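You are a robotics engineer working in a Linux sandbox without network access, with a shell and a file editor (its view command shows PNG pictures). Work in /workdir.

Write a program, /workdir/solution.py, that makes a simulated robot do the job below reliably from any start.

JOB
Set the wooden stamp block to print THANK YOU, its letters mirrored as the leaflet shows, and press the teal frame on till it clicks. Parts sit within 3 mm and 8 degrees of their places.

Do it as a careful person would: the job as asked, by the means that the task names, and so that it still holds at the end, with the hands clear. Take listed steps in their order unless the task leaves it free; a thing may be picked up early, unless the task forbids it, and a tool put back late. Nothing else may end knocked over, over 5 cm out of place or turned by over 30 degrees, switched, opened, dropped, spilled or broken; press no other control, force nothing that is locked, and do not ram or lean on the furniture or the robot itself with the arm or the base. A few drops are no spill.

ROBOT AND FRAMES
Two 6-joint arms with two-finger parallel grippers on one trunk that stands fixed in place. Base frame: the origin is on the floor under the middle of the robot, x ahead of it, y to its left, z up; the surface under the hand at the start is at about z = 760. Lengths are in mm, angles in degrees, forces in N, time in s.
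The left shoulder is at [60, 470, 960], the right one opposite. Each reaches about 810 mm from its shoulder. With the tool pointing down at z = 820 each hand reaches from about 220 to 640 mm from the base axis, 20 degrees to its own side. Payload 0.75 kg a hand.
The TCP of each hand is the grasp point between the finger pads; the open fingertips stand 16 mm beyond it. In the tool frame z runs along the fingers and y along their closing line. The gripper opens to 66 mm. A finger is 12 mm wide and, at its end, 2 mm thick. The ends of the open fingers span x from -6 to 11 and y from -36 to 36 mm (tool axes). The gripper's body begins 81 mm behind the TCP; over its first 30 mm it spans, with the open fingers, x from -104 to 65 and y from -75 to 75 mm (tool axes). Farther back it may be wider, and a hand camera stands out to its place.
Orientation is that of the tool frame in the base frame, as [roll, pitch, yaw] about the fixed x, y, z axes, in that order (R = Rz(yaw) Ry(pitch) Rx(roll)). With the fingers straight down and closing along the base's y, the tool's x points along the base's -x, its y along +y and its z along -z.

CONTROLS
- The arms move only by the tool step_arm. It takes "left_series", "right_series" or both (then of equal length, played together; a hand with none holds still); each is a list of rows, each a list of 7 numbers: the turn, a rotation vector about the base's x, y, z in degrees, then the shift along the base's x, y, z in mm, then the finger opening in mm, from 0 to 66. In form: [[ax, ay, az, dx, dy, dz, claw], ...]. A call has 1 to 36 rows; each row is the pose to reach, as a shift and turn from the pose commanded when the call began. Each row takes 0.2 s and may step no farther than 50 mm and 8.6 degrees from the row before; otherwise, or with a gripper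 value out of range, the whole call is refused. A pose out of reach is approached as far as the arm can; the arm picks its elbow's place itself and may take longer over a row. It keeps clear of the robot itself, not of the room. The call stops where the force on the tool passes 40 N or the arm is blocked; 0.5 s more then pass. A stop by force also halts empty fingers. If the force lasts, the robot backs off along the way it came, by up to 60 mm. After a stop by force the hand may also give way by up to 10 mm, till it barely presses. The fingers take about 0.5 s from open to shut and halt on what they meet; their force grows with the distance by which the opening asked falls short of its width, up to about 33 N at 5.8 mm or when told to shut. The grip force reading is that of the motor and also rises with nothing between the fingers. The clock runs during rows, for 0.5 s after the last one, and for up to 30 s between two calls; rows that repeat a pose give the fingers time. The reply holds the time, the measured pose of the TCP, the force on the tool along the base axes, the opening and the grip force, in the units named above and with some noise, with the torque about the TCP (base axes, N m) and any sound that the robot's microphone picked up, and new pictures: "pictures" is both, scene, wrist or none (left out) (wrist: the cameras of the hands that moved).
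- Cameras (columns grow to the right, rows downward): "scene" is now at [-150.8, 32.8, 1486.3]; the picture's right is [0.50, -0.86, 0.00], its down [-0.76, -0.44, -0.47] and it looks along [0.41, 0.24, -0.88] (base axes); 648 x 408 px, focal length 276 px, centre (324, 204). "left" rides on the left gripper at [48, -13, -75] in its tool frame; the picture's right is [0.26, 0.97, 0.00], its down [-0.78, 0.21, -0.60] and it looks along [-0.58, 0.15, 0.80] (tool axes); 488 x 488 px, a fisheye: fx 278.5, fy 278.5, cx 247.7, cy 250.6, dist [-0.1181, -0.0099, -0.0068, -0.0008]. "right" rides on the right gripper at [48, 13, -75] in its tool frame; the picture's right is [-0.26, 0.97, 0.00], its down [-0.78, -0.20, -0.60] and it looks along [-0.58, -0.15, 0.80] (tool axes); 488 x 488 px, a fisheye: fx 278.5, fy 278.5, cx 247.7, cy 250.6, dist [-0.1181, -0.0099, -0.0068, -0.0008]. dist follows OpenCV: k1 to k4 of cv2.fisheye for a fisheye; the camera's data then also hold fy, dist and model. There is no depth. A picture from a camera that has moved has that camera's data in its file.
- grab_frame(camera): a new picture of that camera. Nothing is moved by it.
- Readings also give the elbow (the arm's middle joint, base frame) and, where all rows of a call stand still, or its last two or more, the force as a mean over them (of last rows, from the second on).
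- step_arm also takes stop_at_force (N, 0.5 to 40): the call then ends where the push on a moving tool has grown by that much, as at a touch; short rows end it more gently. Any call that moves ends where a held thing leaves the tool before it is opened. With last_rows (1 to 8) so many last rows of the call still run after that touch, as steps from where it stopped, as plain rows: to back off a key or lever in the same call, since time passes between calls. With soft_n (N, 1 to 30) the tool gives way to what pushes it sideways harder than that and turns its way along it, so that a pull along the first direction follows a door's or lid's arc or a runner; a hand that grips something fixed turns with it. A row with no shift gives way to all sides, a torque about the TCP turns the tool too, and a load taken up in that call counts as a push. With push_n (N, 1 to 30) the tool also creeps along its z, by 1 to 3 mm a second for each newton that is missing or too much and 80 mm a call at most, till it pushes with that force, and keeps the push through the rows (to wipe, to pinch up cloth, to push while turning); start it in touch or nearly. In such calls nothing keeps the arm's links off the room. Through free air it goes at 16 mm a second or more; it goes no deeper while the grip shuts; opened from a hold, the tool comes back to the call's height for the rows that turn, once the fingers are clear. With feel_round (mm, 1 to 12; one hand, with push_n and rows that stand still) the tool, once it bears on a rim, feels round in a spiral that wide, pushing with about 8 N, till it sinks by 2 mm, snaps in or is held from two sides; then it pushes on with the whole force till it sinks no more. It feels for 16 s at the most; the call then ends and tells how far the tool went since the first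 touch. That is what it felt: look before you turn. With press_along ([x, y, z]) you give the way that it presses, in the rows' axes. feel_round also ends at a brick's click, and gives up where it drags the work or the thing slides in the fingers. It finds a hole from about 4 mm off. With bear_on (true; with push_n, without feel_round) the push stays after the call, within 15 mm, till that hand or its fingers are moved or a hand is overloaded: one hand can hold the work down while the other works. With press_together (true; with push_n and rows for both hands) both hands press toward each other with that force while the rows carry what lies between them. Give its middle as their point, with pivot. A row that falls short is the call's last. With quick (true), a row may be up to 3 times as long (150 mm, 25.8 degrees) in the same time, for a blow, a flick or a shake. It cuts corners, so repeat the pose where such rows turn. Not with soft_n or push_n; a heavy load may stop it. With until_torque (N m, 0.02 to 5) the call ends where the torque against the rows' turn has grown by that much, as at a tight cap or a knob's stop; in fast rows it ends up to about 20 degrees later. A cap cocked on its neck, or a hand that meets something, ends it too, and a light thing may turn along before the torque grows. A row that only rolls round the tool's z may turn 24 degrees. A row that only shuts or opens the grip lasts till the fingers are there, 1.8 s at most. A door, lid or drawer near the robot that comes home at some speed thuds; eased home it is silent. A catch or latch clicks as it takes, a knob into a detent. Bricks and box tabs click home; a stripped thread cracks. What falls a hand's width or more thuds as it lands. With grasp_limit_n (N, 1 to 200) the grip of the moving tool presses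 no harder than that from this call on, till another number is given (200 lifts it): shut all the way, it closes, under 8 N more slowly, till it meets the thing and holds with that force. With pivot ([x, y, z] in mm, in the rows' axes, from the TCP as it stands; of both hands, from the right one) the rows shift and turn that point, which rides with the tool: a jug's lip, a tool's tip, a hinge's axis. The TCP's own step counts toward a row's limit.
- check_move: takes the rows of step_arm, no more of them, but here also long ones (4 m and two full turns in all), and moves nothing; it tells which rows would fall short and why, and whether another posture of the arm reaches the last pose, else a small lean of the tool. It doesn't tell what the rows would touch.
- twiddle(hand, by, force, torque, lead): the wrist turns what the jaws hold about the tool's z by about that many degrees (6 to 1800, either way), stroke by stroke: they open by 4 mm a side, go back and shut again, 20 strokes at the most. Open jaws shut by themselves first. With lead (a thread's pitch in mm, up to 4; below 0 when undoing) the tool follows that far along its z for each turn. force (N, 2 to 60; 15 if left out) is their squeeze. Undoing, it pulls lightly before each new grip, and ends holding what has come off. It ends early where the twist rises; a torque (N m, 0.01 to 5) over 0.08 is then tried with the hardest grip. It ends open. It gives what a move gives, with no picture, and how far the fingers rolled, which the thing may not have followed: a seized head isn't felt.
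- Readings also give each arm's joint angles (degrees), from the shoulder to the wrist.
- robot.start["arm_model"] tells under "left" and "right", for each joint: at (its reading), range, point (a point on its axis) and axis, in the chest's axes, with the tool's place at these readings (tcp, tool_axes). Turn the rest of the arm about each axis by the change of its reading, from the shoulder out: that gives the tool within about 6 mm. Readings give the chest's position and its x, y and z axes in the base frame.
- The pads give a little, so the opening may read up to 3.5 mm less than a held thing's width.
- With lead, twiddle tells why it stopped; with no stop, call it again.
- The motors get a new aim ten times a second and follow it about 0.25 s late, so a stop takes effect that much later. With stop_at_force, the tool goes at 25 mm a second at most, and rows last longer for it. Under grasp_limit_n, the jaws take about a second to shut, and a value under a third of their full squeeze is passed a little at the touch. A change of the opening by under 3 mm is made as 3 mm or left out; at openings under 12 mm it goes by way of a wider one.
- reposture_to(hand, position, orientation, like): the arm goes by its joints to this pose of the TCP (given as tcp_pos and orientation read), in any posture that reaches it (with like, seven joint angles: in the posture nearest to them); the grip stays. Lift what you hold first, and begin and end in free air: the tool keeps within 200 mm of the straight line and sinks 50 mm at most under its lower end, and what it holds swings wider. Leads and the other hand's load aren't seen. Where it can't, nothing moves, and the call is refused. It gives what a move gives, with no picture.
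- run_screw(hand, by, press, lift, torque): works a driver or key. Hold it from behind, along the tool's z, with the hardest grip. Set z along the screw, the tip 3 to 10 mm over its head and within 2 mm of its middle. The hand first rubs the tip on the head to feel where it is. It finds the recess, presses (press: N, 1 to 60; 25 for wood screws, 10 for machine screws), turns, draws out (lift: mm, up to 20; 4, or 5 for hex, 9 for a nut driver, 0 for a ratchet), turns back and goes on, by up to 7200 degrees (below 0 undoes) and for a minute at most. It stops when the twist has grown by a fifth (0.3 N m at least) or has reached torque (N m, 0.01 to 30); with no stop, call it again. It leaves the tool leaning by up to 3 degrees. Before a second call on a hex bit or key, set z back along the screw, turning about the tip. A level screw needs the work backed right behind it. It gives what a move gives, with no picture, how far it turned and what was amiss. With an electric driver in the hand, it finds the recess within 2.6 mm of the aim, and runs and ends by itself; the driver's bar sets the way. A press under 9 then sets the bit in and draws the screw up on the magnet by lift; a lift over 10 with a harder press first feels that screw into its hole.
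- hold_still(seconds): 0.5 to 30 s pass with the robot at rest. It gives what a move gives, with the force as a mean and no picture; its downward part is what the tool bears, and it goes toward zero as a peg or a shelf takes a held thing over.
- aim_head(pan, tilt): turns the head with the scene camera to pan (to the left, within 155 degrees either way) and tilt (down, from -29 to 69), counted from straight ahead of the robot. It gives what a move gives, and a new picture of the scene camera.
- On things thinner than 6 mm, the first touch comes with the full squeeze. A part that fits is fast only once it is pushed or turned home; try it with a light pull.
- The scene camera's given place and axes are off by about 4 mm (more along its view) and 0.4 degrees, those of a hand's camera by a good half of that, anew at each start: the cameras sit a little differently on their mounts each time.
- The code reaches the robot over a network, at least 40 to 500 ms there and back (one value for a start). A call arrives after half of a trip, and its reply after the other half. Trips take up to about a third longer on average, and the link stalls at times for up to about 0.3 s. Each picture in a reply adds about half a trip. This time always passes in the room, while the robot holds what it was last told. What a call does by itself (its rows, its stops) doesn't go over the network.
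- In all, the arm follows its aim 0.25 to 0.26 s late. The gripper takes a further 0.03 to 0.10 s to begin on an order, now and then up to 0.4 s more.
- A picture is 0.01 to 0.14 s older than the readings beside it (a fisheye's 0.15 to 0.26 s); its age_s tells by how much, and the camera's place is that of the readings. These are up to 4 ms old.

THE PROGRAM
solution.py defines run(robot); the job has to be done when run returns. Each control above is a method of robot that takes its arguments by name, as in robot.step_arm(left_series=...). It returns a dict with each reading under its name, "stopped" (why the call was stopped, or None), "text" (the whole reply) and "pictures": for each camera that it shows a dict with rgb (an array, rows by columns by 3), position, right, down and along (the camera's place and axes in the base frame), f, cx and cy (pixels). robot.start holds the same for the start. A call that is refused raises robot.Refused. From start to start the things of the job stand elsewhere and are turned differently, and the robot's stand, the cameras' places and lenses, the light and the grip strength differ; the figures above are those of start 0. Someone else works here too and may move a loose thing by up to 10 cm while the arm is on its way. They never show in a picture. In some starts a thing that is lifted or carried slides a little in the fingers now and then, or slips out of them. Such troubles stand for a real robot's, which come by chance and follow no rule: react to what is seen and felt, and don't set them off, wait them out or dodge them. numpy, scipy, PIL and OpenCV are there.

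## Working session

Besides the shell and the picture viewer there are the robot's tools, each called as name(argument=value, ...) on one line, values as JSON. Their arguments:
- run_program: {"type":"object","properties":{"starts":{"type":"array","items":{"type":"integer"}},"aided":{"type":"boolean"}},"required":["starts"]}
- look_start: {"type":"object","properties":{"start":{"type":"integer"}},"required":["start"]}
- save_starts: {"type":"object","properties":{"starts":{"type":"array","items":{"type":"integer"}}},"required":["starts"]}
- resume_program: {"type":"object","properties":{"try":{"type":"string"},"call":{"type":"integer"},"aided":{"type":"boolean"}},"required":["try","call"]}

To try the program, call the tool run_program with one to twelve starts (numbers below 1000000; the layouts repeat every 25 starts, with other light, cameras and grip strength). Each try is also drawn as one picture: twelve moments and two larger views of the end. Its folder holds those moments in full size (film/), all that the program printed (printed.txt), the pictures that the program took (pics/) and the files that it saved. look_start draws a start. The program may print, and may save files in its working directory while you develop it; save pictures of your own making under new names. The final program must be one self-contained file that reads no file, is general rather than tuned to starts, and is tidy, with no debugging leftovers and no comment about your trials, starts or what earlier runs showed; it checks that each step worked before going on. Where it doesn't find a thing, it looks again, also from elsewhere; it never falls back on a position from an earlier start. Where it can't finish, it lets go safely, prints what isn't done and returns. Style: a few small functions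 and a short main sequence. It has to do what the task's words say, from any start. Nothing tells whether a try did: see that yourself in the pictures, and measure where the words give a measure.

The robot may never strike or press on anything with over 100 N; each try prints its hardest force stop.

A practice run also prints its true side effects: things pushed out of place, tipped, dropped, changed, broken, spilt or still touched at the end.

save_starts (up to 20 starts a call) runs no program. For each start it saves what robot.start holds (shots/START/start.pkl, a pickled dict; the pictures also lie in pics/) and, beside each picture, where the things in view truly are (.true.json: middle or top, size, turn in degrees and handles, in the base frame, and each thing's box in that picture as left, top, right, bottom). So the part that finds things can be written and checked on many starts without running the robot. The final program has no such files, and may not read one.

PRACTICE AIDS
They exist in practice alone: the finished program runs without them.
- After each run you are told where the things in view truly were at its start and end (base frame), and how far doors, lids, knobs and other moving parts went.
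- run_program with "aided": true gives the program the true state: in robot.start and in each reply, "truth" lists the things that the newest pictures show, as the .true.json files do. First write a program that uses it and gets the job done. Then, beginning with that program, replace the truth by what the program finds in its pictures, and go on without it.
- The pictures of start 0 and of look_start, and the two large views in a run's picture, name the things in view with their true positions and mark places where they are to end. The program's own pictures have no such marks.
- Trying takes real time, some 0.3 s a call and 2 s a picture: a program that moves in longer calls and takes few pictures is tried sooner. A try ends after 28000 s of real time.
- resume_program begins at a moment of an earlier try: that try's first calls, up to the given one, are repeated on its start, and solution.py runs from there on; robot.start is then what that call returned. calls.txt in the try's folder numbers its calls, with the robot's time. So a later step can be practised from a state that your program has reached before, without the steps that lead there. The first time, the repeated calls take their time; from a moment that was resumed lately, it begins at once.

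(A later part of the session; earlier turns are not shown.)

run_program(starts=[306,315,316,317,318,319,320,321,322,323,324,325])

```text
start 306: the program ran to its end; ended at 823 s after 451 calls; force stops 0; side effects: none; picture: runs/031_start306/film.png
truly, at the start (base frame, mm): wooden stamp block middle [395.0, 145.0, 772.0], turned -11.0 degrees; letter a block middle [470.0, 22.0, 776.0], turned -90.0 degrees; letter h block middle [470.0, -26.0, 776.0], turned -90.0 degrees; letter k block middle [470.0, -74.0, 776.0], turned -90.0 degrees; letter n block middle [470.0, -122.0, 776.0], turned -90.0 degrees; letter o block middle [420.0, 22.0, 776.0], turned -90.0 degrees; letter t block middle [420.0, -26.0, 776.0], turned -90.0 degrees; letter u block middle [420.0, -74.0, 776.0], turned -90.0 degrees; letter y block middle [420.0, -122.0, 776.0], turned -90.0 degrees; teal keeper frame middle [492.0, 437.0, 773.0], turned 45.0 degrees; green type tray middle [445.0, -50.0, 765.0], turned -90.0 degrees; scalloped lunch box front wall middle [363.0, -452.0, 913.0], turned to 71.9 degrees (shut 0.0, open 90.0); scalloped lunch box right front flap middle [272.0, -487.0, 899.0], turned to 82.6 degrees (shut 0.0, open 90.0)
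truly, at the end (base frame, mm): wooden stamp block middle [390.0, 140.0, 772.0], turned -11.0 degrees; letter a block middle [395.0, 166.0, 790.0], turned -11.0 degrees; letter k block middle [354.0, 174.0, 790.0], turned -11.0 degrees; letter n block middle [375.0, 170.0, 790.0], turned -11.0 degrees; letter o block middle [386.0, 115.0, 790.0], turned -11.0 degrees; letter t block middle [436.0, 158.0, 790.0], turned -11.0 degrees; letter u block middle [365.0, 119.0, 790.0], turned -11.0 degrees; letter y block middle [406.0, 111.0, 790.0], turned -11.0 degrees; teal keeper frame middle [390.0, 140.0, 788.0], turned -11.0 degrees; scalloped lunch box front wall middle [363.0, -452.0, 913.0], turned to 71.9 degrees (shut 0.0, open 90.0); scalloped lunch box right front flap middle [272.0, -487.0, 899.0], turned to 82.6 degrees (shut 0.0, open 90.0); scalloped lunch box left front flap middle [456.0, -479.0, 900.0], turned to 82.5 degrees (shut 0.0, open 90.0); scalloped lunch box middle [365.0, -503.0, 820.0], turned -178.0 degrees; scalloped lunch box right wall middle [265.0, -529.0, 845.0], turned to 69.4 degrees (shut 0.0, open 90.0); scalloped lunch box left wall middle [468.0, -521.0, 845.0], turned to 69.0 degrees (shut 0.0, open 90.0); green type tray middle [445.0, -50.0, 765.0], turned -90.0 degrees
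truly, parts that move: scalloped lunch box front wall turns from 0 (shut) to 90 (open) degrees: 71.9 at the start, 71.9 to 71.9 on the way, 71.9 at the end; scalloped lunch box right front flap turns from 0 (shut) to 90 (open) degrees: 82.6 at the start, 82.6 to 82.6 on the way, 82.6 at the end; scalloped lunch box left front flap turns from 0 (shut) to 90 (open) degrees: 82.5 at the start, 82.5 to 82.5 on the way, 82.5 at the end; scalloped lunch box right wall turns from 0 (shut) to 90 (open) degrees: 69.4 at the start, 69.4 to 69.4 on the way, 69.4 at the end; scalloped lunch box left wall turns from 0 (shut) to 90 (open) degrees: 69 at the start, 69 to 69 on the way, 69 at the end
The frame has clicked home.
cpu 19

start 315: the program ran to its end; ended at 670 s after 373 calls; force stops 0; side effects: none; picture: runs/031_start315/film.png
truly, at the start (base frame, mm): wooden stamp block middle [514.0, 157.0, 772.0], turned -77.0 degrees; letter a block middle [470.0, 22.0, 776.0], turned -90.0 degrees; letter h block middle [470.0, -26.0, 776.0], turned -90.0 degrees; letter k block middle [470.0, -74.0, 776.0], turned -90.0 degrees; letter n block middle [470.0, -122.0, 776.0], turned -90.0 degrees; letter o block middle [420.0, 22.0, 776.0], turned -90.0 degrees; letter t block middle [420.0, -26.0, 776.0], turned -90.0 degrees; letter u block middle [420.0, -74.0, 776.0], turned -90.0 degrees; letter y block middle [420.0, -122.0, 776.0], turned -90.0 degrees; teal keeper frame middle [373.0, 346.0, 770.0], turned -124.0 degrees; green type tray middle [445.0, -50.0, 765.0], turned -90.0 degrees; scalloped lunch box front wall middle [363.0, -452.0, 913.0], turned to 71.9 degrees (shut 0.0, open 90.0); scalloped lunch box right front flap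 middle [272.0, -487.0, 899.0], turned to 82.6 degrees (shut 0.0, open 90.0); scalloped lunch box left front flap middle [456.0, -479.0, 900.0], turned to 82.5 degrees (shut 0.0, open 90.0); scalloped lunch box right wall middle [265.0, -529.0, 845.0], turned to 69.4 degrees (shut 0.0, open 90.0); scalloped lunch box left wall middle [468.0, -521.0, 845.0], turned to 69.0 degrees (shut 0.0, open 90.0)
truly, at the end (base frame, mm): wooden stamp block middle [492.0, 185.0, 772.0], turned -78.0 degrees; letter a block middle [517.0, 191.0, 790.0], turned -78.0 degrees; letter h block middle [522.0, 170.0, 790.0], turned -77.0 degrees; letter k block middle [509.0, 232.0, 790.0], turned -78.0 degrees; letter n block middle [513.0, 211.0, 790.0], turned -78.0 degrees; letter o block middle [467.0, 179.0, 790.0], turned -78.0 degrees; letter t block middle [527.0, 150.0, 790.0], turned -77.0 degrees; letter u block middle [462.0, 200.0, 790.0], turned -78.0 degrees; letter y block middle [471.0, 159.0, 790.0], turned -78.0 degrees; teal keeper frame middle [492.0, 185.0, 788.0], turned -78.0 degrees; scalloped lunch box front wall middle [363.0, -452.0, 913.0], turned to 71.9 degrees (shut 0.0, open 90.0); scalloped lunch box right front flap middle [272.0, -487.0, 899.0], turned to 82.6 degrees (shut 0.0, open 90.0); scalloped lunch box middle [365.0, -503.0, 820.0], turned -178.0 degrees; scalloped lunch box right wall middle [265.0, -529.0, 845.0], turned to 69.4 degrees (shut 0.0, open 90.0); scalloped lunch box left wall middle [468.0, -521.0, 845.0], turned to 69.0 degrees (shut 0.0, open 90.0); green type tray middle [445.0, -50.0, 765.0], turned -90.0 degrees
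truly, parts that move: scalloped lunch box front wall turns from 0 (shut) to 90 (open) degrees: 71.9 at the start, 71.9 to 71.9 on the way, 71.9 at the end; scalloped lunch box right front flap turns from 0 (shut) to 90 (open) degrees: 82.6 at the start, 82.6 to 82.6 on the way, 82.6 at the end; scalloped lunch box left front flap turns from 0 (shut) to 90 (open) degrees: 82.5 at the start, 82.5 to 82.5 on the way, 82.5 at the end; scalloped lunch box right wall turns from 0 (shut) to 90 (open) degrees: 69.4 at the start, 69.4 to 69.4 on the way, 69.4 at the end; scalloped lunch box left wall turns from 0 (shut) to 90 (open) degrees: 69 at the start, 69 to 69 on the way, 69 at the end
The frame has clicked home.
cpu 15

start 316: the program ran to its end; ended at 726 s after 420 calls; force stops 0; side effects: none; picture: runs/031_start316/film.png
truly, at the start (base frame, mm): wooden stamp block middle [418.0, 141.0, 772.0], turned -174.0 degrees; letter a block middle [470.0, 22.0, 776.0], turned -90.0 degrees; letter h block middle [470.0, -26.0, 776.0], turned -90.0 degrees; letter k block middle [470.0, -74.0, 776.0], turned -90.0 degrees; letter n block middle [470.0, -122.0, 776.0], turned -90.0 degrees; letter o block middle [420.0, 22.0, 776.0], turned -90.0 degrees; letter t block middle [420.0, -26.0, 776.0], turned -90.0 degrees; letter u block middle [420.0, -74.0, 776.0], turned -90.0 degrees; letter y block middle [420.0, -122.0, 776.0], turned -90.0 degrees; teal keeper frame middle [398.0, 285.0, 770.0], turned -51.0 degrees; green type tray middle [445.0, -50.0, 765.0], turned -90.0 degrees; scalloped lunch box front wall middle [363.0, -452.0, 913.0], turned to 71.9 degrees (shut 0.0, open 90.0); scalloped lunch box right front flap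 middle [272.0, -487.0, 899.0], turned to 82.6 degrees (shut 0.0, open 90.0); scalloped lunch box left front flap middle [456.0, -479.0, 900.0], turned to 82.5 degrees (shut 0.0, open 90.0); scalloped lunch box middle [365.0, -503.0, 820.0], turned -178.0 degrees; scalloped lunch box right wall middle [265.0, -529.0, 845.0], turned to 69.4 degrees (shut 0.0, open 90.0)
truly, at the end (base frame, mm): wooden stamp block middle [425.0, 141.0, 772.0], turned -176.0 degrees; letter a block middle [423.0, 167.0, 790.0], turned 4.0 degrees; letter k block middle [381.0, 164.0, 790.0], turned 4.0 degrees; letter n block middle [402.0, 165.0, 790.0], turned 5.0 degrees; letter o block middle [427.0, 115.0, 790.0], turned -176.0 degrees; letter t block middle [465.0, 170.0, 790.0], turned 4.0 degrees; letter u block middle [406.0, 113.0, 790.0], turned 4.0 degrees; letter y block middle [448.0, 117.0, 790.0], turned 4.0 degrees; teal keeper frame middle [425.0, 141.0, 788.0], turned 4.0 degrees; scalloped lunch box front wall middle [363.0, -452.0, 913.0], turned to 71.9 degrees (shut 0.0, open 90.0); scalloped lunch box right front flap middle [272.0, -487.0, 899.0], turned to 82.6 degrees (shut 0.0, open 90.0); scalloped lunch box middle [365.0, -503.0, 820.0], turned -178.0 degrees; scalloped lunch box right wall middle [265.0, -529.0, 845.0], turned to 69.4 degrees (shut 0.0, open 90.0); scalloped lunch box left wall middle [468.0, -521.0, 845.0], turned to 69.0 degrees (shut 0.0, open 90.0); green type tray middle [445.0, -50.0, 765.0], turned -90.0 degrees; rubber stamp middle [605.0, -395.0, 799.0], turned -82.0 degrees
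truly, parts that move: scalloped lunch box front wall turns from 0 (shut) to 90 (open) degrees: 71.9 at the start, 71.9 to 71.9 on the way, 71.9 at the end; scalloped lunch box right front flap turns from 0 (shut) to 90 (open) degrees: 82.6 at the start, 82.6 to 82.6 on the way, 82.6 at the end; scalloped lunch box left front flap turns from 0 (shut) to 90 (open) degrees: 82.5 at the start, 82.5 to 82.5 on the way, 82.5 at the end; scalloped lunch box right wall turns from 0 (shut) to 90 (open) degrees: 69.4 at the start, 69.4 to 69.4 on the way, 69.4 at the end; scalloped lunch box left wall turns from 0 (shut) to 90 (open) degrees: 69 at the start, 69 to 69 on the way, 69 at the end
Mishap: U does not go into its pocket.
Mishap: frame was not where it had been.
The frame has clicked home.
cpu 15

start 317: the program ran to its end; ended at 693 s after 410 calls; force stops 0; side effects: none; picture: runs/031_start317/film.png
truly, at the start (base frame, mm): wooden stamp block middle [409.0, 126.0, 772.0], turned -117.0 degrees; letter a block middle [470.0, -78.0, 776.0], turned -90.0 degrees; letter h block middle [470.0, -126.0, 776.0], turned -90.0 degrees; letter k block middle [470.0, -174.0, 776.0], turned -90.0 degrees; letter n block middle [470.0, -222.0, 776.0], turned -90.0 degrees; letter o block middle [420.0, -78.0, 776.0], turned -90.0 degrees; letter t block middle [420.0, -126.0, 776.0], turned -90.0 degrees; letter u block middle [420.0, -174.0, 776.0], turned -90.0 degrees; letter y block middle [420.0, -222.0, 776.0], turned -90.0 degrees; teal keeper frame middle [369.0, 337.0, 770.0], turned -156.0 degrees; scalloped lunch box front wall middle [363.0, -552.0, 913.0], turned to 71.9 degrees (shut 0.0, open 90.0); green type tray middle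 [445.0, -150.0, 765.0], turned -90.0 degrees; scalloped lunch box left front flap middle [457.0, -579.0, 900.0], turned to 82.5 degrees (shut 0.0, open 90.0); scalloped lunch box right front flap middle [272.0, -587.0, 899.0], turned to 82.6 degrees (shut 0.0, open 90.0); scalloped lunch box middle [365.0, -603.0, 820.0], turned -178.0 degrees; rubber stamp middle [605.0, -495.0, 799.0], turned -82.0 degrees
truly, at the end (base frame, mm): wooden stamp block middle [406.0, 128.0, 772.0], turned -118.0 degrees; letter a block middle [428.0, 116.0, 790.0], turned -118.0 degrees; letter h block middle [419.0, 97.0, 790.0], turned -118.0 degrees; letter k block middle [448.0, 153.0, 790.0], turned -118.0 degrees; letter n block middle [438.0, 134.0, 790.0], turned -118.0 degrees; letter o block middle [383.0, 141.0, 790.0], turned -118.0 degrees; letter t block middle [409.0, 79.0, 790.0], turned -118.0 degrees; letter u block middle [393.0, 159.0, 790.0], turned -117.0 degrees; letter y block middle [373.0, 122.0, 790.0], turned -118.0 degrees; teal keeper frame middle [406.0, 128.0, 788.0], turned 62.0 degrees; green type tray middle [445.0, -150.0, 765.0], turned -90.0 degrees; scalloped lunch box front wall middle [363.0, -552.0, 913.0], turned to 71.9 degrees (shut 0.0, open 90.0); scalloped lunch box right front flap middle [272.0, -587.0, 899.0], turned to 82.6 degrees (shut 0.0, open 90.0); scalloped lunch box middle [365.0, -603.0, 820.0], turned -178.0 degrees; scalloped lunch box right wall middle [265.0, -629.0, 845.0], turned to 69.4 degrees (shut 0.0, open 90.0); ink pad middle [620.0, -615.0, 768.0], turned -86.0 degrees
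truly, parts that move: scalloped lunch box front wall turns from 0 (shut) to 90 (open) degrees: 71.9 at the start, 71.9 to 71.9 on the way, 71.9 at the end; scalloped lunch box left front flap turns from 0 (shut) to 90 (open) degrees: 82.5 at the start, 82.5 to 82.5 on the way, 82.5 at the end; scalloped lunch box right front flap turns from 0 (shut) to 90 (open) degrees: 82.6 at the start, 82.6 to 82.6 on the way, 82.6 at the end; scalloped lunch box right wall turns from 0 (shut) to 90 (open) degrees: 69.4 at the start, 69.4 to 69.4 on the way, 69.4 at the end; scalloped lunch box left wall turns from 0 (shut) to 90 (open) degrees: 69 at the start, 69 to 69 on the way, 69 at the end
The frame has clicked home.
cpu 13

start 318: the program ran to its end; ended at 621 s after 382 calls; force stops 0; side effects: none; picture: runs/031_start318/film.png
truly, at the start (base frame, mm): wooden stamp block middle [404.0, 165.0, 772.0], turned -60.0 degrees; letter a block middle [475.0, 31.0, 776.0], turned -90.0 degrees; letter h block middle [475.0, -17.0, 776.0], turned -90.0 degrees; letter k block middle [474.0, -65.0, 776.0], turned -90.0 degrees; letter n block middle [474.0, -113.0, 776.0], turned -90.0 degrees; letter o block middle [425.0, 32.0, 776.0], turned -90.0 degrees; letter t block middle [425.0, -16.0, 776.0], turned -90.0 degrees; letter u block middle [424.0, -64.0, 776.0], turned -90.0 degrees; letter y block middle [424.0, -112.0, 776.0], turned -90.0 degrees; teal keeper frame middle [443.0, 383.0, 772.0], turned -15.0 degrees; green type tray middle [450.0, -41.0, 765.0], turned -90.0 degrees; scalloped lunch box front wall middle [363.0, -452.0, 913.0], turned to 71.9 degrees (shut 0.0, open 90.0); lid stamp leaflet middle [755.0, 269.0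, 895.0], turned -91.0 degrees; scalloped lunch box right front flap middle [272.0, -487.0, 899.0], turned to 82.6 degrees (shut 0.0, open 90.0)
truly, at the end (base frame, mm): wooden stamp block middle [406.0, 165.0, 772.0], turned -60.0 degrees; letter a block middle [429.0, 179.0, 790.0], turned -60.0 degrees; letter h block middle [439.0, 160.0, 790.0], turned -60.0 degrees; letter k block middle [407.0, 215.0, 790.0], turned -60.0 degrees; letter n block middle [418.0, 197.0, 790.0], turned -60.0 degrees; letter o block middle [384.0, 152.0, 790.0], turned -60.0 degrees; letter t block middle [450.0, 142.0, 790.0], turned -60.0 degrees; letter u block middle [374.0, 170.0, 790.0], turned -59.0 degrees; letter y block middle [395.0, 134.0, 790.0], turned -60.0 degrees; teal keeper frame middle [406.0, 165.0, 788.0], turned -60.0 degrees; scalloped lunch box front wall middle [363.0, -452.0, 913.0], turned to 71.9 degrees (shut 0.0, open 90.0); scalloped lunch box right front flap middle [272.0, -487.0, 899.0], turned to 82.6 degrees (shut 0.0, open 90.0); scalloped lunch box middle [365.0, -503.0, 820.0], turned -178.0 degrees; scalloped lunch box right wall middle [265.0, -529.0, 845.0], turned to 69.4 degrees (shut 0.0, open 90.0); scalloped lunch box left wall middle [468.0, -521.0, 845.0], turned to 69.0 degrees (shut 0.0, open 90.0); green type tray middle [450.0, -40.0, 765.0], turned -90.0 degrees
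truly, parts that move: scalloped lunch box front wall turns from 0 (shut) to 90 (open) degrees: 71.9 at the start, 71.9 to 71.9 on the way, 71.9 at the end; scalloped lunch box right front flap turns from 0 (shut) to 90 (open) degrees: 82.6 at the start, 82.6 to 82.6 on the way, 82.6 at the end; scalloped lunch box left front flap turns from 0 (shut) to 90 (open) degrees: 82.5 at the start, 82.5 to 82.5 on the way, 82.5 at the end; scalloped lunch box right wall turns from 0 (shut) to 90 (open) degrees: 69.4 at the start, 69.4 to 69.4 on the way, 69.4 at the end; scalloped lunch box left wall turns from 0 (shut) to 90 (open) degrees: 69 at the start, 69 to 69 on the way, 69 at the end
The frame has clicked home.
cpu 16

start 319: the program ran to its end; ended at 718 s after 398 calls; force stops 0; side effects: none; picture: runs/031_start319/film.png
truly, at the start (base frame, mm): wooden stamp block middle [400.0, 163.0, 772.0], turned 153.0 degrees; letter a block middle [470.0, 22.0, 776.0], turned -90.0 degrees; letter h block middle [470.0, -26.0, 776.0], turned -90.0 degrees; letter k block middle [470.0, -74.0, 776.0], turned -90.0 degrees; letter n block middle [470.0, -122.0, 776.0], turned -90.0 degrees; letter o block middle [420.0, 22.0, 776.0], turned -90.0 degrees; letter t block middle [420.0, -26.0, 776.0], turned -90.0 degrees; letter u block middle [420.0, -74.0, 776.0], turned -90.0 degrees; letter y block middle [420.0, -122.0, 776.0], turned -90.0 degrees; teal keeper frame middle [387.0, 368.0, 770.0], turned 135.0 degrees; green type tray middle [445.0, -50.0, 765.0], turned -90.0 degrees; scalloped lunch box front wall middle [363.0, -452.0, 913.0], turned to 71.9 degrees (shut 0.0, open 90.0); scalloped lunch box right front flap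 middle [272.0, -487.0, 899.0], turned to 82.6 degrees (shut 0.0, open 90.0); lid stamp leaflet middle [776.0, 280.0, 896.0], turned -83.0 degrees
truly, at the end (base frame, mm): wooden stamp block middle [398.0, 164.0, 772.0], turned 154.0 degrees; letter a block middle [410.0, 188.0, 790.0], turned -26.0 degrees; letter h block middle [429.0, 178.0, 790.0], turned -27.0 degrees; letter k block middle [372.0, 206.0, 790.0], turned -26.0 degrees; letter n block middle [391.0, 197.0, 790.0], turned -26.0 degrees; letter o block middle [387.0, 141.0, 790.0], turned -26.0 degrees; letter t block middle [447.0, 169.0, 790.0], turned -26.0 degrees; letter u block middle [368.0, 150.0, 790.0], turned -26.0 degrees; letter y block middle [405.0, 132.0, 790.0], turned -27.0 degrees; teal keeper frame middle [398.0, 164.0, 788.0], turned 154.0 degrees; scalloped lunch box front wall middle [363.0, -452.0, 913.0], turned to 71.9 degrees (shut 0.0, open 90.0); scalloped lunch box right front flap middle [272.0, -487.0, 899.0], turned to 82.6 degrees (shut 0.0, open 90.0); scalloped lunch box middle [365.0, -503.0, 820.0], turned -178.0 degrees; scalloped lunch box right wall middle [265.0, -529.0, 845.0], turned to 69.4 degrees (shut 0.0, open 90.0); green type tray middle [445.0, -50.0, 765.0], turned -90.0 degrees; rubber stamp middle [605.0, -395.0, 799.0], turned -82.0 degrees
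truly, parts that move: scalloped lunch box front wall turns from 0 (shut) to 90 (open) degrees: 71.9 at the start, 71.9 to 71.9 on the way, 71.9 at the end; scalloped lunch box right front flap turns from 0 (shut) to 90 (open) degrees: 82.6 at the start, 82.6 to 82.6 on the way, 82.6 at the end; scalloped lunch box right wall turns from 0 (shut) to 90 (open) degrees: 69.4 at the start, 69.4 to 69.4 on the way, 69.4 at the end; scalloped lunch box left front flap turns from 0 (shut) to 90 (open) degrees: 82.5 at the start, 82.5 to 82.5 on the way, 82.5 at the end; scalloped lunch box left wall turns from 0 (shut) to 90 (open) degrees: 69 at the start, 69 to 69 on the way, 69 at the end; order box left back flap turns from 0 (shut) to 90 (open) degrees: 89.6 at the start, 89.6 to 89.6 on the way, 89.6 at the end; order box back wall turns from 0 (shut) to 90 (open) degrees: 90.7 at the start, 90.7 to 90.7 on the way, 90.7 at the end; scalloped lunch box back wall turns from 0 (shut) to 90 (open) degrees: 57.3 at the start, 57.3 to 57.3 on the way, 57.3 at the end
Mishap: Y was not where it had been.
The frame has clicked home.
cpu 16

start 320: the program ran to its end; ended at 2069 s after 1038 calls; force stops 0; side effects: none; picture: runs/031_start320/film.png
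truly, at the start (base frame, mm): wooden stamp block middle [476.0, 155.0, 772.0], turned 33.0 degrees; letter a block middle [470.0, 22.0, 776.0], turned -90.0 degrees; letter h block middle [470.0, -26.0, 776.0], turned -90.0 degrees; letter k block middle [470.0, -74.0, 776.0], turned -90.0 degrees; letter n block middle [470.0, -122.0, 776.0], turned -90.0 degrees; letter o block middle [420.0, 22.0, 776.0], turned -90.0 degrees; letter t block middle [420.0, -26.0, 776.0], turned -90.0 degrees; letter u block middle [420.0, -74.0, 776.0], turned -90.0 degrees; letter y block middle [420.0, -122.0, 776.0], turned -90.0 degrees; teal keeper frame middle [453.0, 406.0, 772.0], turned -112.0 degrees; scalloped lunch box front wall middle [363.0, -452.0, 913.0], turned to 71.9 degrees (shut 0.0, open 90.0); green type tray middle [445.0, -50.0, 765.0], turned -90.0 degrees; scalloped lunch box left front flap middle [456.0, -479.0, 900.0], turned to 82.5 degrees (shut 0.0, open 90.0); scalloped lunch box right front flap middle [272.0, -487.0, 899.0], turned to 82.6 degrees (shut 0.0, open 90.0); scalloped lunch box middle [365.0, -503.0, 820.0], turned -178.0 degrees; scalloped lunch box left wall middle [468.0, -521.0, 845.0], turned to 69.0 degrees (shut 0.0, open 90.0)
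truly, at the end (base frame, mm): wooden stamp block middle [477.0, 158.0, 772.0], turned 34.0 degrees; letter a block middle [463.0, 179.0, 790.0], turned 34.0 degrees; letter h block middle [480.0, 191.0, 790.0], turned 34.0 degrees; letter k block middle [428.0, 156.0, 790.0], turned 34.0 degrees; letter n block middle [445.0, 167.0, 790.0], turned 35.0 degrees; letter o block middle [273.0, -23.0, 768.0], turned -80.0 degrees; letter t block middle [498.0, 203.0, 790.0], turned 33.0 degrees; letter u block middle [420.0, -74.0, 776.0], turned -90.0 degrees; letter y block middle [509.0, 148.0, 790.0], turned 34.0 degrees; teal keeper frame middle [453.0, 406.0, 772.0], turned -112.0 degrees; scalloped lunch box front wall middle [363.0, -452.0, 913.0], turned to 71.9 degrees (shut 0.0, open 90.0); scalloped lunch box right front flap middle [272.0, -487.0, 899.0], turned to 82.6 degrees (shut 0.0, open 90.0); scalloped lunch box middle [365.0, -503.0, 820.0], turned -178.0 degrees; scalloped lunch box left front flap middle [456.0, -479.0, 900.0], turned to 82.5 degrees (shut 0.0, open 90.0); scalloped lunch box right wall middle [265.0, -529.0, 845.0], turned to 69.4 degrees (shut 0.0, open 90.0); scalloped lunch box left wall middle [468.0, -521.0, 845.0], turned to 69.0 degrees (shut 0.0, open 90.0)
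truly, parts that move: scalloped lunch box front wall turns from 0 (shut) to 90 (open) degrees: 71.9 at the start, 71.9 to 71.9 on the way, 71.9 at the end; scalloped lunch box left front flap turns from 0 (shut) to 90 (open) degrees: 82.5 at the start, 82.5 to 82.5 on the way, 82.5 at the end; scalloped lunch box right front flap turns from 0 (shut) to 90 (open) degrees: 82.6 at the start, 82.6 to 82.6 on the way, 82.6 at the end; scalloped lunch box left wall turns from 0 (shut) to 90 (open) degrees: 69 at the start, 69 to 69 on the way, 69 at the end; scalloped lunch box right wall turns from 0 (shut) to 90 (open) degrees: 69.4 at the start, 69.4 to 69.4 on the way, 69.4 at the end
Mishap: the letter O is nowhere to be seen.
Mishap: the letter O is nowhere to be seen.
Mishap: the letter O is nowhere to be seen.
Mishap: the letter O is nowhere to be seen.
Mishap: the letter O is nowhere to be seen.
Mishap: the letter O is nowhere to be seen.
Mishap: the letter O is nowhere to be seen.
Mishap: the letter O is nowhere to be seen.
Mishap: the letter O is nowhere to be seen.
Mishap: the letter O is nowhere to be seen.
Mishap: the letter O is nowhere to be seen.
Mishap: the letter O is nowhere to be seen.
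Mishap: the letter O is nowhere to be seen.
Mishap: the letter O is nowhere to be seen.
Mishap: the letter O is nowhere to be seen.
Mishap: the letter O is nowhere to be seen.
Mishap: the letter O is nowhere to be seen.
Mishap: the letter O is nowhere to be seen.
Mishap: the letter O is nowhere to be seen.
Mishap: the letter O is nowhere to be seen.
Not done: these letters are not set: O U
Not done: the frame is not pressed on.
cpu 37

start 321: the program ran to its end; ended at 852 s after 431 calls; force stops 0; side effects: none; picture: runs/031_start321/film.png
truly, at the start (base frame, mm): wooden stamp block middle [436.0, 110.0, 772.0], turned -35.0 degrees; letter a block middle [475.0, -69.0, 776.0], turned -91.0 degrees; letter h block middle [474.0, -117.0, 776.0], turned -91.0 degrees; letter k block middle [473.0, -165.0, 776.0], turned -91.0 degrees; letter n block middle [472.0, -213.0, 776.0], turned -91.0 degrees; letter o block middle [425.0, -68.0, 776.0], turned -91.0 degrees; letter t block middle [424.0, -116.0, 776.0], turned -91.0 degrees; letter u block middle [423.0, -164.0, 776.0], turned -91.0 degrees; letter y block middle [422.0, -212.0, 776.0], turned -91.0 degrees; teal keeper frame middle [427.0, 307.0, 772.0], turned -151.0 degrees; scalloped lunch box front wall middle [363.0, -552.0, 913.0], turned to 71.9 degrees (shut 0.0, open 90.0); green type tray middle [448.0, -141.0, 765.0], turned -91.0 degrees; scalloped lunch box left front flap middle [457.0, -579.0, 900.0], turned to 82.5 degrees (shut 0.0, open 90.0); scalloped lunch box right front flap middle [272.0, -587.0, 899.0], turned to 82.6 degrees (shut 0.0, open 90.0); rubber stamp middle [605.0, -495.0, 799.0], turned -82.0 degrees; scalloped lunch box left wall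 middle [468.0, -621.0, 845.0], turned to 69.0 degrees (shut 0.0, open 90.0)
truly, at the end (base frame, mm): wooden stamp block middle [440.0, 116.0, 772.0], turned -37.0 degrees; letter a block middle [456.0, 137.0, 790.0], turned -37.0 degrees; letter h block middle [473.0, 125.0, 790.0], turned -37.0 degrees; letter k block middle [422.0, 162.0, 790.0], turned -37.0 degrees; letter n block middle [439.0, 150.0, 790.0], turned -37.0 degrees; letter o block middle [425.0, 96.0, 790.0], turned -37.0 degrees; letter t block middle [489.0, 112.0, 790.0], turned -37.0 degrees; letter u block middle [408.0, 108.0, 790.0], turned -37.0 degrees; letter y block middle [442.0, 83.0, 790.0], turned -36.0 degrees; teal keeper frame middle [440.0, 116.0, 788.0], turned 143.0 degrees; green type tray middle [448.0, -141.0, 765.0], turned -91.0 degrees; scalloped lunch box front wall middle [363.0, -552.0, 913.0], turned to 71.9 degrees (shut 0.0, open 90.0); scalloped lunch box right front flap middle [272.0, -587.0, 899.0], turned to 82.6 degrees (shut 0.0, open 90.0); scalloped lunch box left front flap middle [457.0, -579.0, 900.0], turned to 82.5 degrees (shut 0.0, open 90.0); scalloped lunch box middle [365.0, -603.0, 820.0], turned -178.0 degrees; scalloped lunch box right wall middle [265.0, -629.0, 845.0], turned to 69.4 degrees (shut 0.0, open 90.0)
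truly, parts that move: scalloped lunch box front wall turns from 0 (shut) to 90 (open) degrees: 71.9 at the start, 71.9 to 71.9 on the way, 71.9 at the end; scalloped lunch box left front flap turns from 0 (shut) to 90 (open) degrees: 82.5 at the start, 82.5 to 82.5 on the way, 82.5 at the end; scalloped lunch box right front flap turns from 0 (shut) to 90 (open) degrees: 82.6 at the start, 82.6 to 82.6 on the way, 82.6 at the end; scalloped lunch box left wall turns from 0 (shut) to 90 (open) degrees: 69 at the start, 69 to 69 on the way, 69 at the end; scalloped lunch box right wall turns from 0 (shut) to 90 (open) degrees: 69.4 at the start, 69.4 to 69.4 on the way, 69.4 at the end
Mishap: H was not where it had been.
The frame has clicked home.
cpu 16

start 322: the program ran to its end; ended at 1003 s after 489 calls; force stops 0; side effects: none; picture: runs/031_start322/film.png
truly, at the start (base frame, mm): wooden stamp block middle [481.0, 151.0, 772.0], turned 161.0 degrees; letter a block middle [470.0, 22.0, 776.0], turned -90.0 degrees; letter h block middle [470.0, -26.0, 776.0], turned -90.0 degrees; letter k block middle [470.0, -74.0, 776.0], turned -90.0 degrees; letter n block middle [470.0, -122.0, 776.0], turned -90.0 degrees; letter o block middle [420.0, 22.0, 776.0], turned -90.0 degrees; letter t block middle [420.0, -26.0, 776.0], turned -90.0 degrees; letter u block middle [420.0, -74.0, 776.0], turned -90.0 degrees; letter y block middle [420.0, -122.0, 776.0], turned -90.0 degrees; teal keeper frame middle [385.0, 364.0, 770.0], turned 77.0 degrees; green type tray middle [445.0, -50.0, 765.0], turned -90.0 degrees; scalloped lunch box front wall middle [363.0, -452.0, 913.0], turned to 71.9 degrees (shut 0.0, open 90.0);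 scalloped lunch box right front flap middle [272.0, -487.0, 899.0], turned to 82.6 degrees (shut 0.0, open 90.0); scalloped lunch box left front flap middle [456.0, -479.0, 900.0], turned to 82.5 degrees (shut 0.0, open 90.0); scalloped lunch box middle [365.0, -503.0, 820.0], turned -178.0 degrees; scalloped lunch box right wall middle [265.0, -529.0, 845.0], turned to 69.4 degrees (shut 0.0, open 90.0)
truly, at the end (base frame, mm): wooden stamp block middle [480.0, 155.0, 772.0], turned 162.0 degrees; letter a block middle [488.0, 180.0, 790.0], turned -18.0 degrees; letter h block middle [508.0, 173.0, 790.0], turned -18.0 degrees; letter k block middle [448.0, 192.0, 790.0], turned -18.0 degrees; letter n block middle [469.0, 186.0, 790.0], turned -18.0 degrees; letter o block middle [472.0, 130.0, 790.0], turned -18.0 degrees; letter t block middle [528.0, 167.0, 790.0], turned -18.0 degrees; letter u block middle [452.0, 137.0, 790.0], turned -18.0 degrees; letter y block middle [492.0, 124.0, 790.0], turned -18.0 degrees; teal keeper frame middle [480.0, 155.0, 788.0], turned 162.0 degrees; scalloped lunch box front wall middle [363.0, -452.0, 913.0], turned to 71.9 degrees (shut 0.0, open 90.0); scalloped lunch box right front flap middle [272.0, -487.0, 899.0], turned to 82.6 degrees (shut 0.0, open 90.0); scalloped lunch box middle [365.0, -503.0, 820.0], turned -178.0 degrees; scalloped lunch box right wall middle [265.0, -529.0, 845.0], turned to 69.4 degrees (shut 0.0, open 90.0); scalloped lunch box left wall middle [468.0, -521.0, 845.0], turned to 69.0 degrees (shut 0.0, open 90.0); green type tray middle [445.0, -50.0, 765.0], turned -90.0 degrees
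truly, parts that move: scalloped lunch box front wall turns from 0 (shut) to 90 (open) degrees: 71.9 at the start, 71.9 to 71.9 on the way, 71.9 at the end; scalloped lunch box right front flap turns from 0 (shut) to 90 (open) degrees: 82.6 at the start, 82.6 to 82.6 on the way, 82.6 at the end; scalloped lunch box left front flap turns from 0 (shut) to 90 (open) degrees: 82.5 at the start, 82.5 to 82.5 on the way, 82.5 at the end; scalloped lunch box right wall turns from 0 (shut) to 90 (open) degrees: 69.4 at the start, 69.4 to 69.4 on the way, 69.4 at the end; scalloped lunch box left wall turns from 0 (shut) to 90 (open) degrees: 69 at the start, 69 to 69 on the way, 69 at the end
Mishap: N was not where it had been.
The frame has clicked home.
cpu 21

start 323: the program ran to its end; ended at 842 s after 401 calls; force stops 1, the hardest at 40 N; side effects: none; picture: runs/031_start323/film.png
truly, at the start (base frame, mm): wooden stamp block middle [445.0, 85.0, 772.0], turned -106.0 degrees; letter a block middle [474.0, -73.0, 776.0], turned -94.0 degrees; letter h block middle [471.0, -121.0, 776.0], turned -94.0 degrees; letter k block middle [468.0, -169.0, 776.0], turned -94.0 degrees; letter n block middle [465.0, -217.0, 776.0], turned -94.0 degrees; letter o block middle [425.0, -70.0, 776.0], turned -94.0 degrees; letter t block middle [421.0, -118.0, 776.0], turned -94.0 degrees; letter u block middle [418.0, -166.0, 776.0], turned -94.0 degrees; letter y block middle [415.0, -214.0, 776.0], turned -94.0 degrees; teal keeper frame middle [457.0, 252.0, 772.0], turned 111.0 degrees; green type tray middle [445.0, -144.0, 765.0], turned -94.0 degrees; scalloped lunch box front wall middle [363.0, -552.0, 913.0], turned to 71.9 degrees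 (shut 0.0, open 90.0); scalloped lunch box right front flap middle [272.0, -587.0, 899.0], turned to 82.6 degrees (shut 0.0, open 90.0); scalloped lunch box left front flap middle [456.0, -579.0, 900.0], turned to 82.5 degrees (shut 0.0, open 90.0); scalloped lunch box middle [365.0, -603.0, 820.0], turned -178.0 degrees; rubber stamp middle [605.0, -495.0, 799.0], turned -82.0 degrees
truly, at the end (base frame, mm): wooden stamp block middle [459.0, 71.0, 772.0], turned -106.0 degrees; letter a block middle [483.0, 64.0, 790.0], turned -106.0 degrees; letter h block middle [477.0, 44.0, 790.0], turned -107.0 degrees; letter k block middle [495.0, 104.0, 790.0], turned -106.0 degrees; letter n block middle [489.0, 84.0, 790.0], turned -106.0 degrees; letter o block middle [434.0, 79.0, 790.0], turned -106.0 degrees; letter t block middle [472.0, 24.0, 790.0], turned -106.0 degrees; letter u block middle [440.0, 99.0, 790.0], turned -107.0 degrees; letter y block middle [428.0, 58.0, 790.0], turned -106.0 degrees; teal keeper frame middle [459.0, 71.0, 788.0], turned 74.0 degrees; green type tray middle [445.0, -144.0, 765.0], turned -94.0 degrees; scalloped lunch box front wall middle [363.0, -552.0, 913.0], turned to 71.9 degrees (shut 0.0, open 90.0); scalloped lunch box right front flap middle [272.0, -587.0, 899.0], turned to 82.6 degrees (shut 0.0, open 90.0); scalloped lunch box left front flap middle [456.0, -579.0, 900.0], turned to 82.5 degrees (shut 0.0, open 90.0); scalloped lunch box middle [365.0, -603.0, 820.0], turned -178.0 degrees; scalloped lunch box right wall middle [265.0, -629.0, 845.0], turned to 69.4 degrees (shut 0.0, open 90.0)
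truly, parts that move: scalloped lunch box front wall turns from 0 (shut) to 90 (open) degrees: 71.9 at the start, 71.9 to 71.9 on the way, 71.9 at the end; scalloped lunch box right front flap turns from 0 (shut) to 90 (open) degrees: 82.6 at the start, 82.6 to 82.6 on the way, 82.6 at the end; scalloped lunch box left front flap turns from 0 (shut) to 90 (open) degrees: 82.5 at the start, 82.5 to 82.5 on the way, 82.5 at the end; scalloped lunch box right wall turns from 0 (shut) to 90 (open) degrees: 69.4 at the start, 69.4 to 69.4 on the way, 69.4 at the end; scalloped lunch box left wall turns from 0 (shut) to 90 (open) degrees: 69 at the start, 69 to 69 on the way, 69 at the end
Mishap: H was not where it had been.
Mishap: A was not where it had been.
The frame has clicked home.
cpu 14

start 324: the program ran to its end; ended at 796 s after 376 calls; force stops 0; side effects: none; picture: runs/031_start324/film.png
truly, at the start (base frame, mm): wooden stamp block middle [479.0, 176.0, 772.0], turned -129.0 degrees; letter a block middle [472.0, 19.0, 776.0], turned -90.0 degrees; letter h block middle [473.0, -29.0, 776.0], turned -90.0 degrees; letter k block middle [473.0, -77.0, 776.0], turned -90.0 degrees; letter n block middle [473.0, -125.0, 776.0], turned -90.0 degrees; letter o block middle [422.0, 19.0, 776.0], turned -90.0 degrees; letter t block middle [423.0, -29.0, 776.0], turned -90.0 degrees; letter u block middle [423.0, -77.0, 776.0], turned -90.0 degrees; letter y block middle [423.0, -125.0, 776.0], turned -90.0 degrees; teal keeper frame middle [370.0, 403.0, 770.0], turned 7.0 degrees; scalloped lunch box front wall middle [363.0, -452.0, 913.0], turned to 71.9 degrees (shut 0.0, open 90.0); green type tray middle [448.0, -53.0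, 765.0], turned -90.0 degrees; scalloped lunch box right front flap middle [272.0, -487.0, 899.0], turned to 82.6 degrees (shut 0.0, open 90.0); scalloped lunch box left front flap middle [456.0, -479.0, 900.0], turned to 82.5 degrees (shut 0.0, open 90.0); scalloped lunch box right wall middle [265.0, -529.0, 845.0], turned to 69.4 degrees (shut 0.0, open 90.0); scalloped lunch box left wall middle [468.0, -521.0, 845.0], turned to 69.0 degrees (shut 0.0, open 90.0)
truly, at the end (base frame, mm): wooden stamp block middle [476.0, 178.0, 772.0], turned -129.0 degrees; letter a block middle [496.0, 161.0, 790.0], turned -129.0 degrees; letter h block middle [483.0, 145.0, 790.0], turned -129.0 degrees; letter k block middle [522.0, 194.0, 790.0], turned -129.0 degrees; letter n block middle [509.0, 178.0, 790.0], turned -130.0 degrees; letter o block middle [456.0, 195.0, 790.0], turned -129.0 degrees; letter t block middle [470.0, 129.0, 790.0], turned -129.0 degrees; letter u block middle [469.0, 211.0, 790.0], turned -130.0 degrees; letter y block middle [443.0, 178.0, 790.0], turned -129.0 degrees; teal keeper frame middle [476.0, 178.0, 788.0], turned -129.0 degrees; scalloped lunch box front wall middle [363.0, -452.0, 913.0], turned to 71.9 degrees (shut 0.0, open 90.0); scalloped lunch box right front flap middle [272.0, -487.0, 899.0], turned to 82.6 degrees (shut 0.0, open 90.0); scalloped lunch box middle [365.0, -503.0, 820.0], turned -178.0 degrees; scalloped lunch box right wall middle [265.0, -529.0, 845.0], turned to 69.4 degrees (shut 0.0, open 90.0); scalloped lunch box left wall middle [468.0, -521.0, 845.0], turned to 69.0 degrees (shut 0.0, open 90.0); green type tray middle [448.0, -53.0, 765.0], turned -90.0 degrees
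truly, parts that move: scalloped lunch box front wall turns from 0 (shut) to 90 (open) degrees: 71.9 at the start, 71.9 to 71.9 on the way, 71.9 at the end; scalloped lunch box right front flap turns from 0 (shut) to 90 (open) degrees: 82.6 at the start, 82.6 to 82.6 on the way, 82.6 at the end; scalloped lunch box left front flap turns from 0 (shut) to 90 (open) degrees: 82.5 at the start, 82.5 to 82.5 on the way, 82.5 at the end; scalloped lunch box right wall turns from 0 (shut) to 90 (open) degrees: 69.4 at the start, 69.4 to 69.4 on the way, 69.4 at the end; scalloped lunch box left wall turns from 0 (shut) to 90 (open) degrees: 69 at the start, 69 to 69 on the way, 69 at the end
Mishap: Y was not where it had been.
The frame has clicked home.
cpu 15

start 325: the program ran to its end; ended at 697 s after 411 calls; force stops 0; side effects: none; picture: runs/031_start325/film.png
truly, at the start (base frame, mm): wooden stamp block middle [437.0, 171.0, 772.0], turned -90.0 degrees; letter a block middle [470.0, 22.0, 776.0], turned -90.0 degrees; letter k block middle [470.0, -74.0, 776.0], turned -90.0 degrees; letter n block middle [470.0, -122.0, 776.0], turned -90.0 degrees; letter o block middle [420.0, 22.0, 776.0], turned -90.0 degrees; letter t block middle [420.0, -26.0, 776.0], turned -90.0 degrees; letter u block middle [420.0, -74.0, 776.0], turned -90.0 degrees; letter y block middle [420.0, -122.0, 776.0], turned -90.0 degrees; teal keeper frame middle [369.0, 420.0, 770.0], turned 148.0 degrees; green type tray middle [445.0, -50.0, 765.0], turned -90.0 degrees; scalloped lunch box front wall middle [363.0, -452.0, 913.0], turned to 71.9 degrees (shut 0.0, open 90.0); scalloped lunch box right front flap middle [272.0, -487.0, 899.0],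 turned to 82.6 degrees (shut 0.0, open 90.0); scalloped lunch box left front flap middle [457.0, -479.0, 900.0], turned to 82.5 degrees (shut 0.0, open 90.0); scalloped lunch box middle [365.0, -503.0, 820.0], turned -178.0 degrees; scalloped lunch box right wall middle [265.0, -529.0, 845.0], turned to 69.4 degrees (shut 0.0, open 90.0); scalloped lunch box left wall middle [468.0, -521.0, 845.0], turned to 69.0 degrees (shut 0.0, open 90.0)
truly, at the end (base frame, mm): wooden stamp block middle [444.0, 168.0, 772.0], turned -90.0 degrees; letter a block middle [470.0, 168.0, 790.0], turned -90.0 degrees; letter k block middle [470.0, 210.0, 790.0], turned -90.0 degrees; letter n block middle [470.0, 189.0, 790.0], turned -90.0 degrees; letter o block middle [418.0, 168.0, 790.0], turned -90.0 degrees; letter t block middle [470.0, 126.0, 790.0], turned -90.0 degrees; letter u block middle [418.0, 189.0, 790.0], turned -90.0 degrees; teal keeper frame middle [444.0, 168.0, 788.0], turned 90.0 degrees; scalloped lunch box front wall middle [363.0, -452.0, 913.0], turned to 71.9 degrees (shut 0.0, open 90.0); scalloped lunch box right front flap middle [272.0, -487.0, 899.0], turned to 82.6 degrees (shut 0.0, open 90.0); scalloped lunch box middle [365.0, -503.0, 820.0], turned -178.0 degrees; scalloped lunch box right wall middle [265.0, -529.0, 845.0], turned to 69.4 degrees (shut 0.0, open 90.0); scalloped lunch box left wall middle [468.0, -521.0, 845.0], turned to 69.0 degrees (shut 0.0, open 90.0); green type tray middle [445.0, -50.0, 765.0], turned -90.0 degrees; rubber stamp middle [605.0, -395.0, 799.0], turned -82.0 degrees; scalloped lunch box back wall middle [369.0, -604.0, 770.0], turned to 57.3 degrees (shut 0.0, open 90.0)
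truly, parts that move: scalloped lunch box front wall turns from 0 (shut) to 90 (open) degrees: 71.9 at the start, 71.9 to 71.9 on the way, 71.9 at the end; scalloped lunch box right front flap turns from 0 (shut) to 90 (open) degrees: 82.6 at the start, 82.6 to 82.6 on the way, 82.6 at the end; scalloped lunch box left front flap turns from 0 (shut) to 90 (open) degrees: 82.5 at the start, 82.5 to 82.5 on the way, 82.5 at the end; scalloped lunch box right wall turns from 0 (shut) to 90 (open) degrees: 69.4 at the start, 69.4 to 69.4 on the way, 69.4 at the end; scalloped lunch box left wall turns from 0 (shut) to 90 (open) degrees: 69 at the start, 69 to 69 on the way, 69 at the end; scalloped lunch box back wall turns from 0 (shut) to 90 (open) degrees: 57.3 at the start, 57.3 to 57.3 on the way, 57.3 at the end
The frame has clicked home.
cpu 17
```

```bash
cd /workdir && python3 dev/show.py 031_start320 letter,held,end,seated,trouble,extra 300 460 | cut -c1-220 | head -70; echo; python3 dev/show.py 031_start323 extra,trouble | grep -v "extra=\[\]" | cut -c1-330 | head -40
```

```text
302 seated name=Y T=[ -0.2   0.2  -0.1  -0.2  -0.1   0.2] share=0.81
306 letter name=O score=0.98 share=0.84 T=[424.7  28.8 763.0   1.2  -0.9  85.2]
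311 letter name=O score=0.98 share=0.83 T=[424.0  28.5 762.6   0.8  -0.5  86.2]
328 letter name=U score=0.95 share=0.6 T=[417.7 -70.8 765.0   2.7  -4.5 -90.2]
330 letter name=U score=0.97 share=0.77 T=[419.8 -70.0 763.3   0.8  -1.3 -91.5]
332 letter name=U score=0.94 share=0.64 T=[418.9 -71.3 762.5   2.6  -5.0 -90.2]
342 letter name=U score=0.96 share=0.81 T=[420.0 -69.3 764.1   1.5  -0.1 -92.4]
348 letter name=U score=0.94 share=0.76 T=[421.5 -69.1 764.1  -0.6   0.8 -92.3]
357 trouble text=the letter O is nowhere to be seen
366 letter name=U score=0.96 share=0.61 T=[415.8 -70.5 763.0   0.0   0.1 -92.3]
368 letter name=U score=0.96 share=0.79 T=[420.2 -69.8 763.0   2.5  -1.0 -93.3]
370 letter name=U score=0.96 share=0.62 T=[418.9 -71.0 763.8   3.3  -4.6 -89.1]
380 letter name=U score=0.93 share=0.79 T=[420.6 -70.1 763.4   0.8  -0.8 -91.9]
386 letter name=U score=0.94 share=0.82 T=[421.4 -68.5 762.8  -0.5   1.8 -90.0]
395 trouble text=the letter O is nowhere to be seen
401 letter name=U score=0.96 share=0.66 T=[415.1 -70.0 763.5   0.6   1.7 -91.8]
403 letter name=U score=0.96 share=0.72 T=[420.2 -69.0 763.1   2.9  -0.3 -93.4]
405 letter name=U score=0.94 share=0.6 T=[417.0 -70.8 762.7   0.1  -0.7 -90.3]
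415 letter name=U score=0.94 share=0.81 T=[420.6 -68.9 762.4   1.8  -0.0 -92.2]
421 letter name=U score=0.94 share=0.83 T=[421.1 -68.8 763.9  -1.2   1.5 -90.7]
430 trouble text=the letter O is nowhere to be seen
436 letter name=U score=0.95 share=0.59 T=[417.9 -70.9 764.9   2.2  -4.4 -91.1]
438 letter name=U score=0.96 share=0.78 T=[419.6 -70.4 763.3  -0.0  -1.4 -93.5]
440 letter name=U score=0.96 share=0.61 T=[419.1 -71.2 762.3   2.8  -4.2 -90.6]
450 letter name=U score=0.96 share=0.82 T=[420.5 -69.4 763.2   2.0  -0.5 -92.2]
456 letter name=U score=0.94 share=0.83 T=[421.3 -68.7 763.5  -1.2   1.2 -91.0]

72 trouble text=H was not where it had been
94 ['the left tool went since the first touch: [-1.0, -1.4, -3.8]']
108 trouble text=A was not where it had been
396 ['heard: snap', 'stops so far: 1, the hardest at 40 N', 'stopped in row 13 (left hand): the force on the tool passed its limit at 40 N (the readings are from after the stop); the commanded pose is now the measured one']
397 ['stops so far: 1, the hardest at 40 N']
398 ['stops so far: 1, the hardest at 40 N']
399 ['stops so far: 1, the hardest at 40 N']
400 ['stops so far: 1, the hardest at 40 N']
401 ['stops so far: 1, the hardest at 40 N']
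```

```bash
cd /workdir && cat dev/show.py dev/pics.py dev/calls.py dev/resume.py dev/x5.py
```

```text
import sys; sys.path.insert(0,'/workdir/dev')
from lib import *
np.set_printoptions(precision=1, suppress=True, linewidth=200,formatter={'float':lambda x:f'{x:5.1f}'})
def loadlog(run): return pickle.load(open(glob.glob(f'/workdir/runs/{run}')[0]+'/log.pkl','rb'))
def views(run):
    L=loadlog(run); out=[]; files=sorted(f for f in glob.glob(f"/workdir/runs/{run}/pics/*.png") if '/000_' not in f and 'scene' not in f)
    files.sort(key=lambda f:int(os.path.basename(f).split('_')[0]))
    for e in L:
        if e['kind']=='look':
            e['file']=files[len(out)] if len(out)<len(files) else None; e['fits']=[]; out.append(e)
        elif out and 'T' in e: out[-1]['fits'].append(e)
    return out
def getview(e):
    v=View(loadpic(e['file'])); v.camera=e['pose']@e['mount']; return v
if __name__=='__main__':
    kinds=sys.argv[2].split(','); lo,hi=(int(sys.argv[3]),int(sys.argv[4])) if len(sys.argv)>3 else (0,1e9)
    for e in loadlog(sys.argv[1]):
        if not lo<=e['call']<=hi: continue
        k=e['kind']
        if k=='call':
            if e['extra'] and 'extra' in kinds: print(e['call'],e['extra'])
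            continue
        if k not in kinds: continue
        if k=='follow': print(e['call'],e['side'],e['n'],'miss',e['miss'],'dq',e['goal']-e['q0']); continue
        print(e['call'],k,' '.join(f'{a}={six(b) if np.shape(b)==(4,4) and a!="held" else six(DOWN@b) if a=="held" else round(b,2) if isinstance(b,float) else b}' for a,b in e.items() if a not in('kind','call')))
from show import *
run=sys.argv[1]; calls=list(map(int,sys.argv[2].split(','))); nc=int(sys.argv[3]) if len(sys.argv)>3 else 3
bx=tuple(map(eval,sys.argv[4].split(","))) if len(sys.argv)>4 else (0,0,488,488,1)
ims=[]
for e in views(run):
    if e['call'] in calls:
        items=[]
        if os.environ.get('FIT'):
            for f in e['fits']:
                if f['kind']=='block': items.append((f['T'],BLOCK))
                if f['kind']=='frame' or f['kind']=='held' and f['name']=='frame': items.append((f['T'],FRAME))
                elif f['kind'] in('held','letter'): items.append((f['T'],LETTERS[f['name']]))
        ims.append(label(draw(getview(e),items,bx[:4],bx[4],0.8),str(e['call'])))
sheet(ims,nc)
from show import *
for e in loadlog(sys.argv[1]):
    if e['kind']=='call' and int(sys.argv[2])<=e['call']<=int(sys.argv[3]) and 'clock' in e['rep']:
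        s=sys.argv[4] if len(sys.argv)>4 else 'left'; r=e['rep']
        print(e['call'],r['clock'],np.array(r[s+'_tcp_pos']),np.array(r[s+'_orientation']),'F',np.array(r[s+'_wrist_force']),'op',r[s+'_opening'],r[s+'_grasp_force'],[x[:90] for x in e['extra'] if 'so far' not in x])
import glob
def resumed(robot):
    for f in sorted(glob.glob('/workdir/runs/*_start*/log.pkl'), reverse=True):
        L = pickle.load(open(f, 'rb'))
        at = [i for i, e in enumerate(L) if e['kind'] == 'call' and abs(e['rep'].get('clock', -9) - robot.start['clock']) < 0.11 and norm(np.array(e['rep']['left_tcp_pos']) - robot.start['left_tcp_pos']) < 1]
        if at and L[at[0]]['call'] > 100: break
    call = L[at[0]]['call']; L = [e for e in L if e['call'] <= call]; st = int(f.split('_start')[1].split('/')[0])
    now = robot.start; robot.start = pickle.load(open(f'/workdir/shots/{st}/start.pkl', 'rb'))
    bench = Bench(robot)
    for h in (bench.left, bench.right):
        fo = [e for e in L if e['kind'] == 'follow' and e['side'] == h.side][-1]; h.command, h.lag = fo['c'], fo['lag']; h.joints = fo['q']
        i = [i for i, e in enumerate(L) if e['kind'] == 'look' and e['side'] == h.side][-1]
        h.read([e for e in L[:i] if e['kind'] == 'call' and e['name'] == 'step_arm'][-1]['rep']); h.skew = L[i]['pose'][:3, :3] @ h.pose[:3, :3].T; h.read(now)
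    bench.at['block'] = [e for e in L if e['kind'] == 'block'][-1]['T']; bench.seated = dict(SEATS)
    return bench
def _run(robot):
    bench = resumed(robot)
    check_letters(bench)
    fit_frame(bench)
f = lambda v: ' '.join(f'{x:.0f}' for x in v)
def _run(robot):
    bench = resumed(robot); hand = bench.left
    for off in DROPS:
        check_letters(bench); fetch_frame(bench)
        travel(hand, bench.at["block"] @ flat(off[0], off[1], 48, off[2]) @ inv(hand.held))
        hand.grip(20); hand.grip(0)
        print('drop', off, CALLS[0])
        for k in range(6):
            works(let_go, bench)
            if not bench.frame_astray() and k: break
            try: pick(bench, hand, "frame", RIB_GRIP); T = inv(bench.at["block"]) @ bench.at["frame"]; print('  picked', CALLS[0], f(T[:3, 3]), '|', f(turn_of(T)), 'tilt', round(tilt_of(T)))
            except Trouble as t: print('  ', CALLS[0], t)
    check_letters(bench); fit_frame(bench); print(bench.latched())
```

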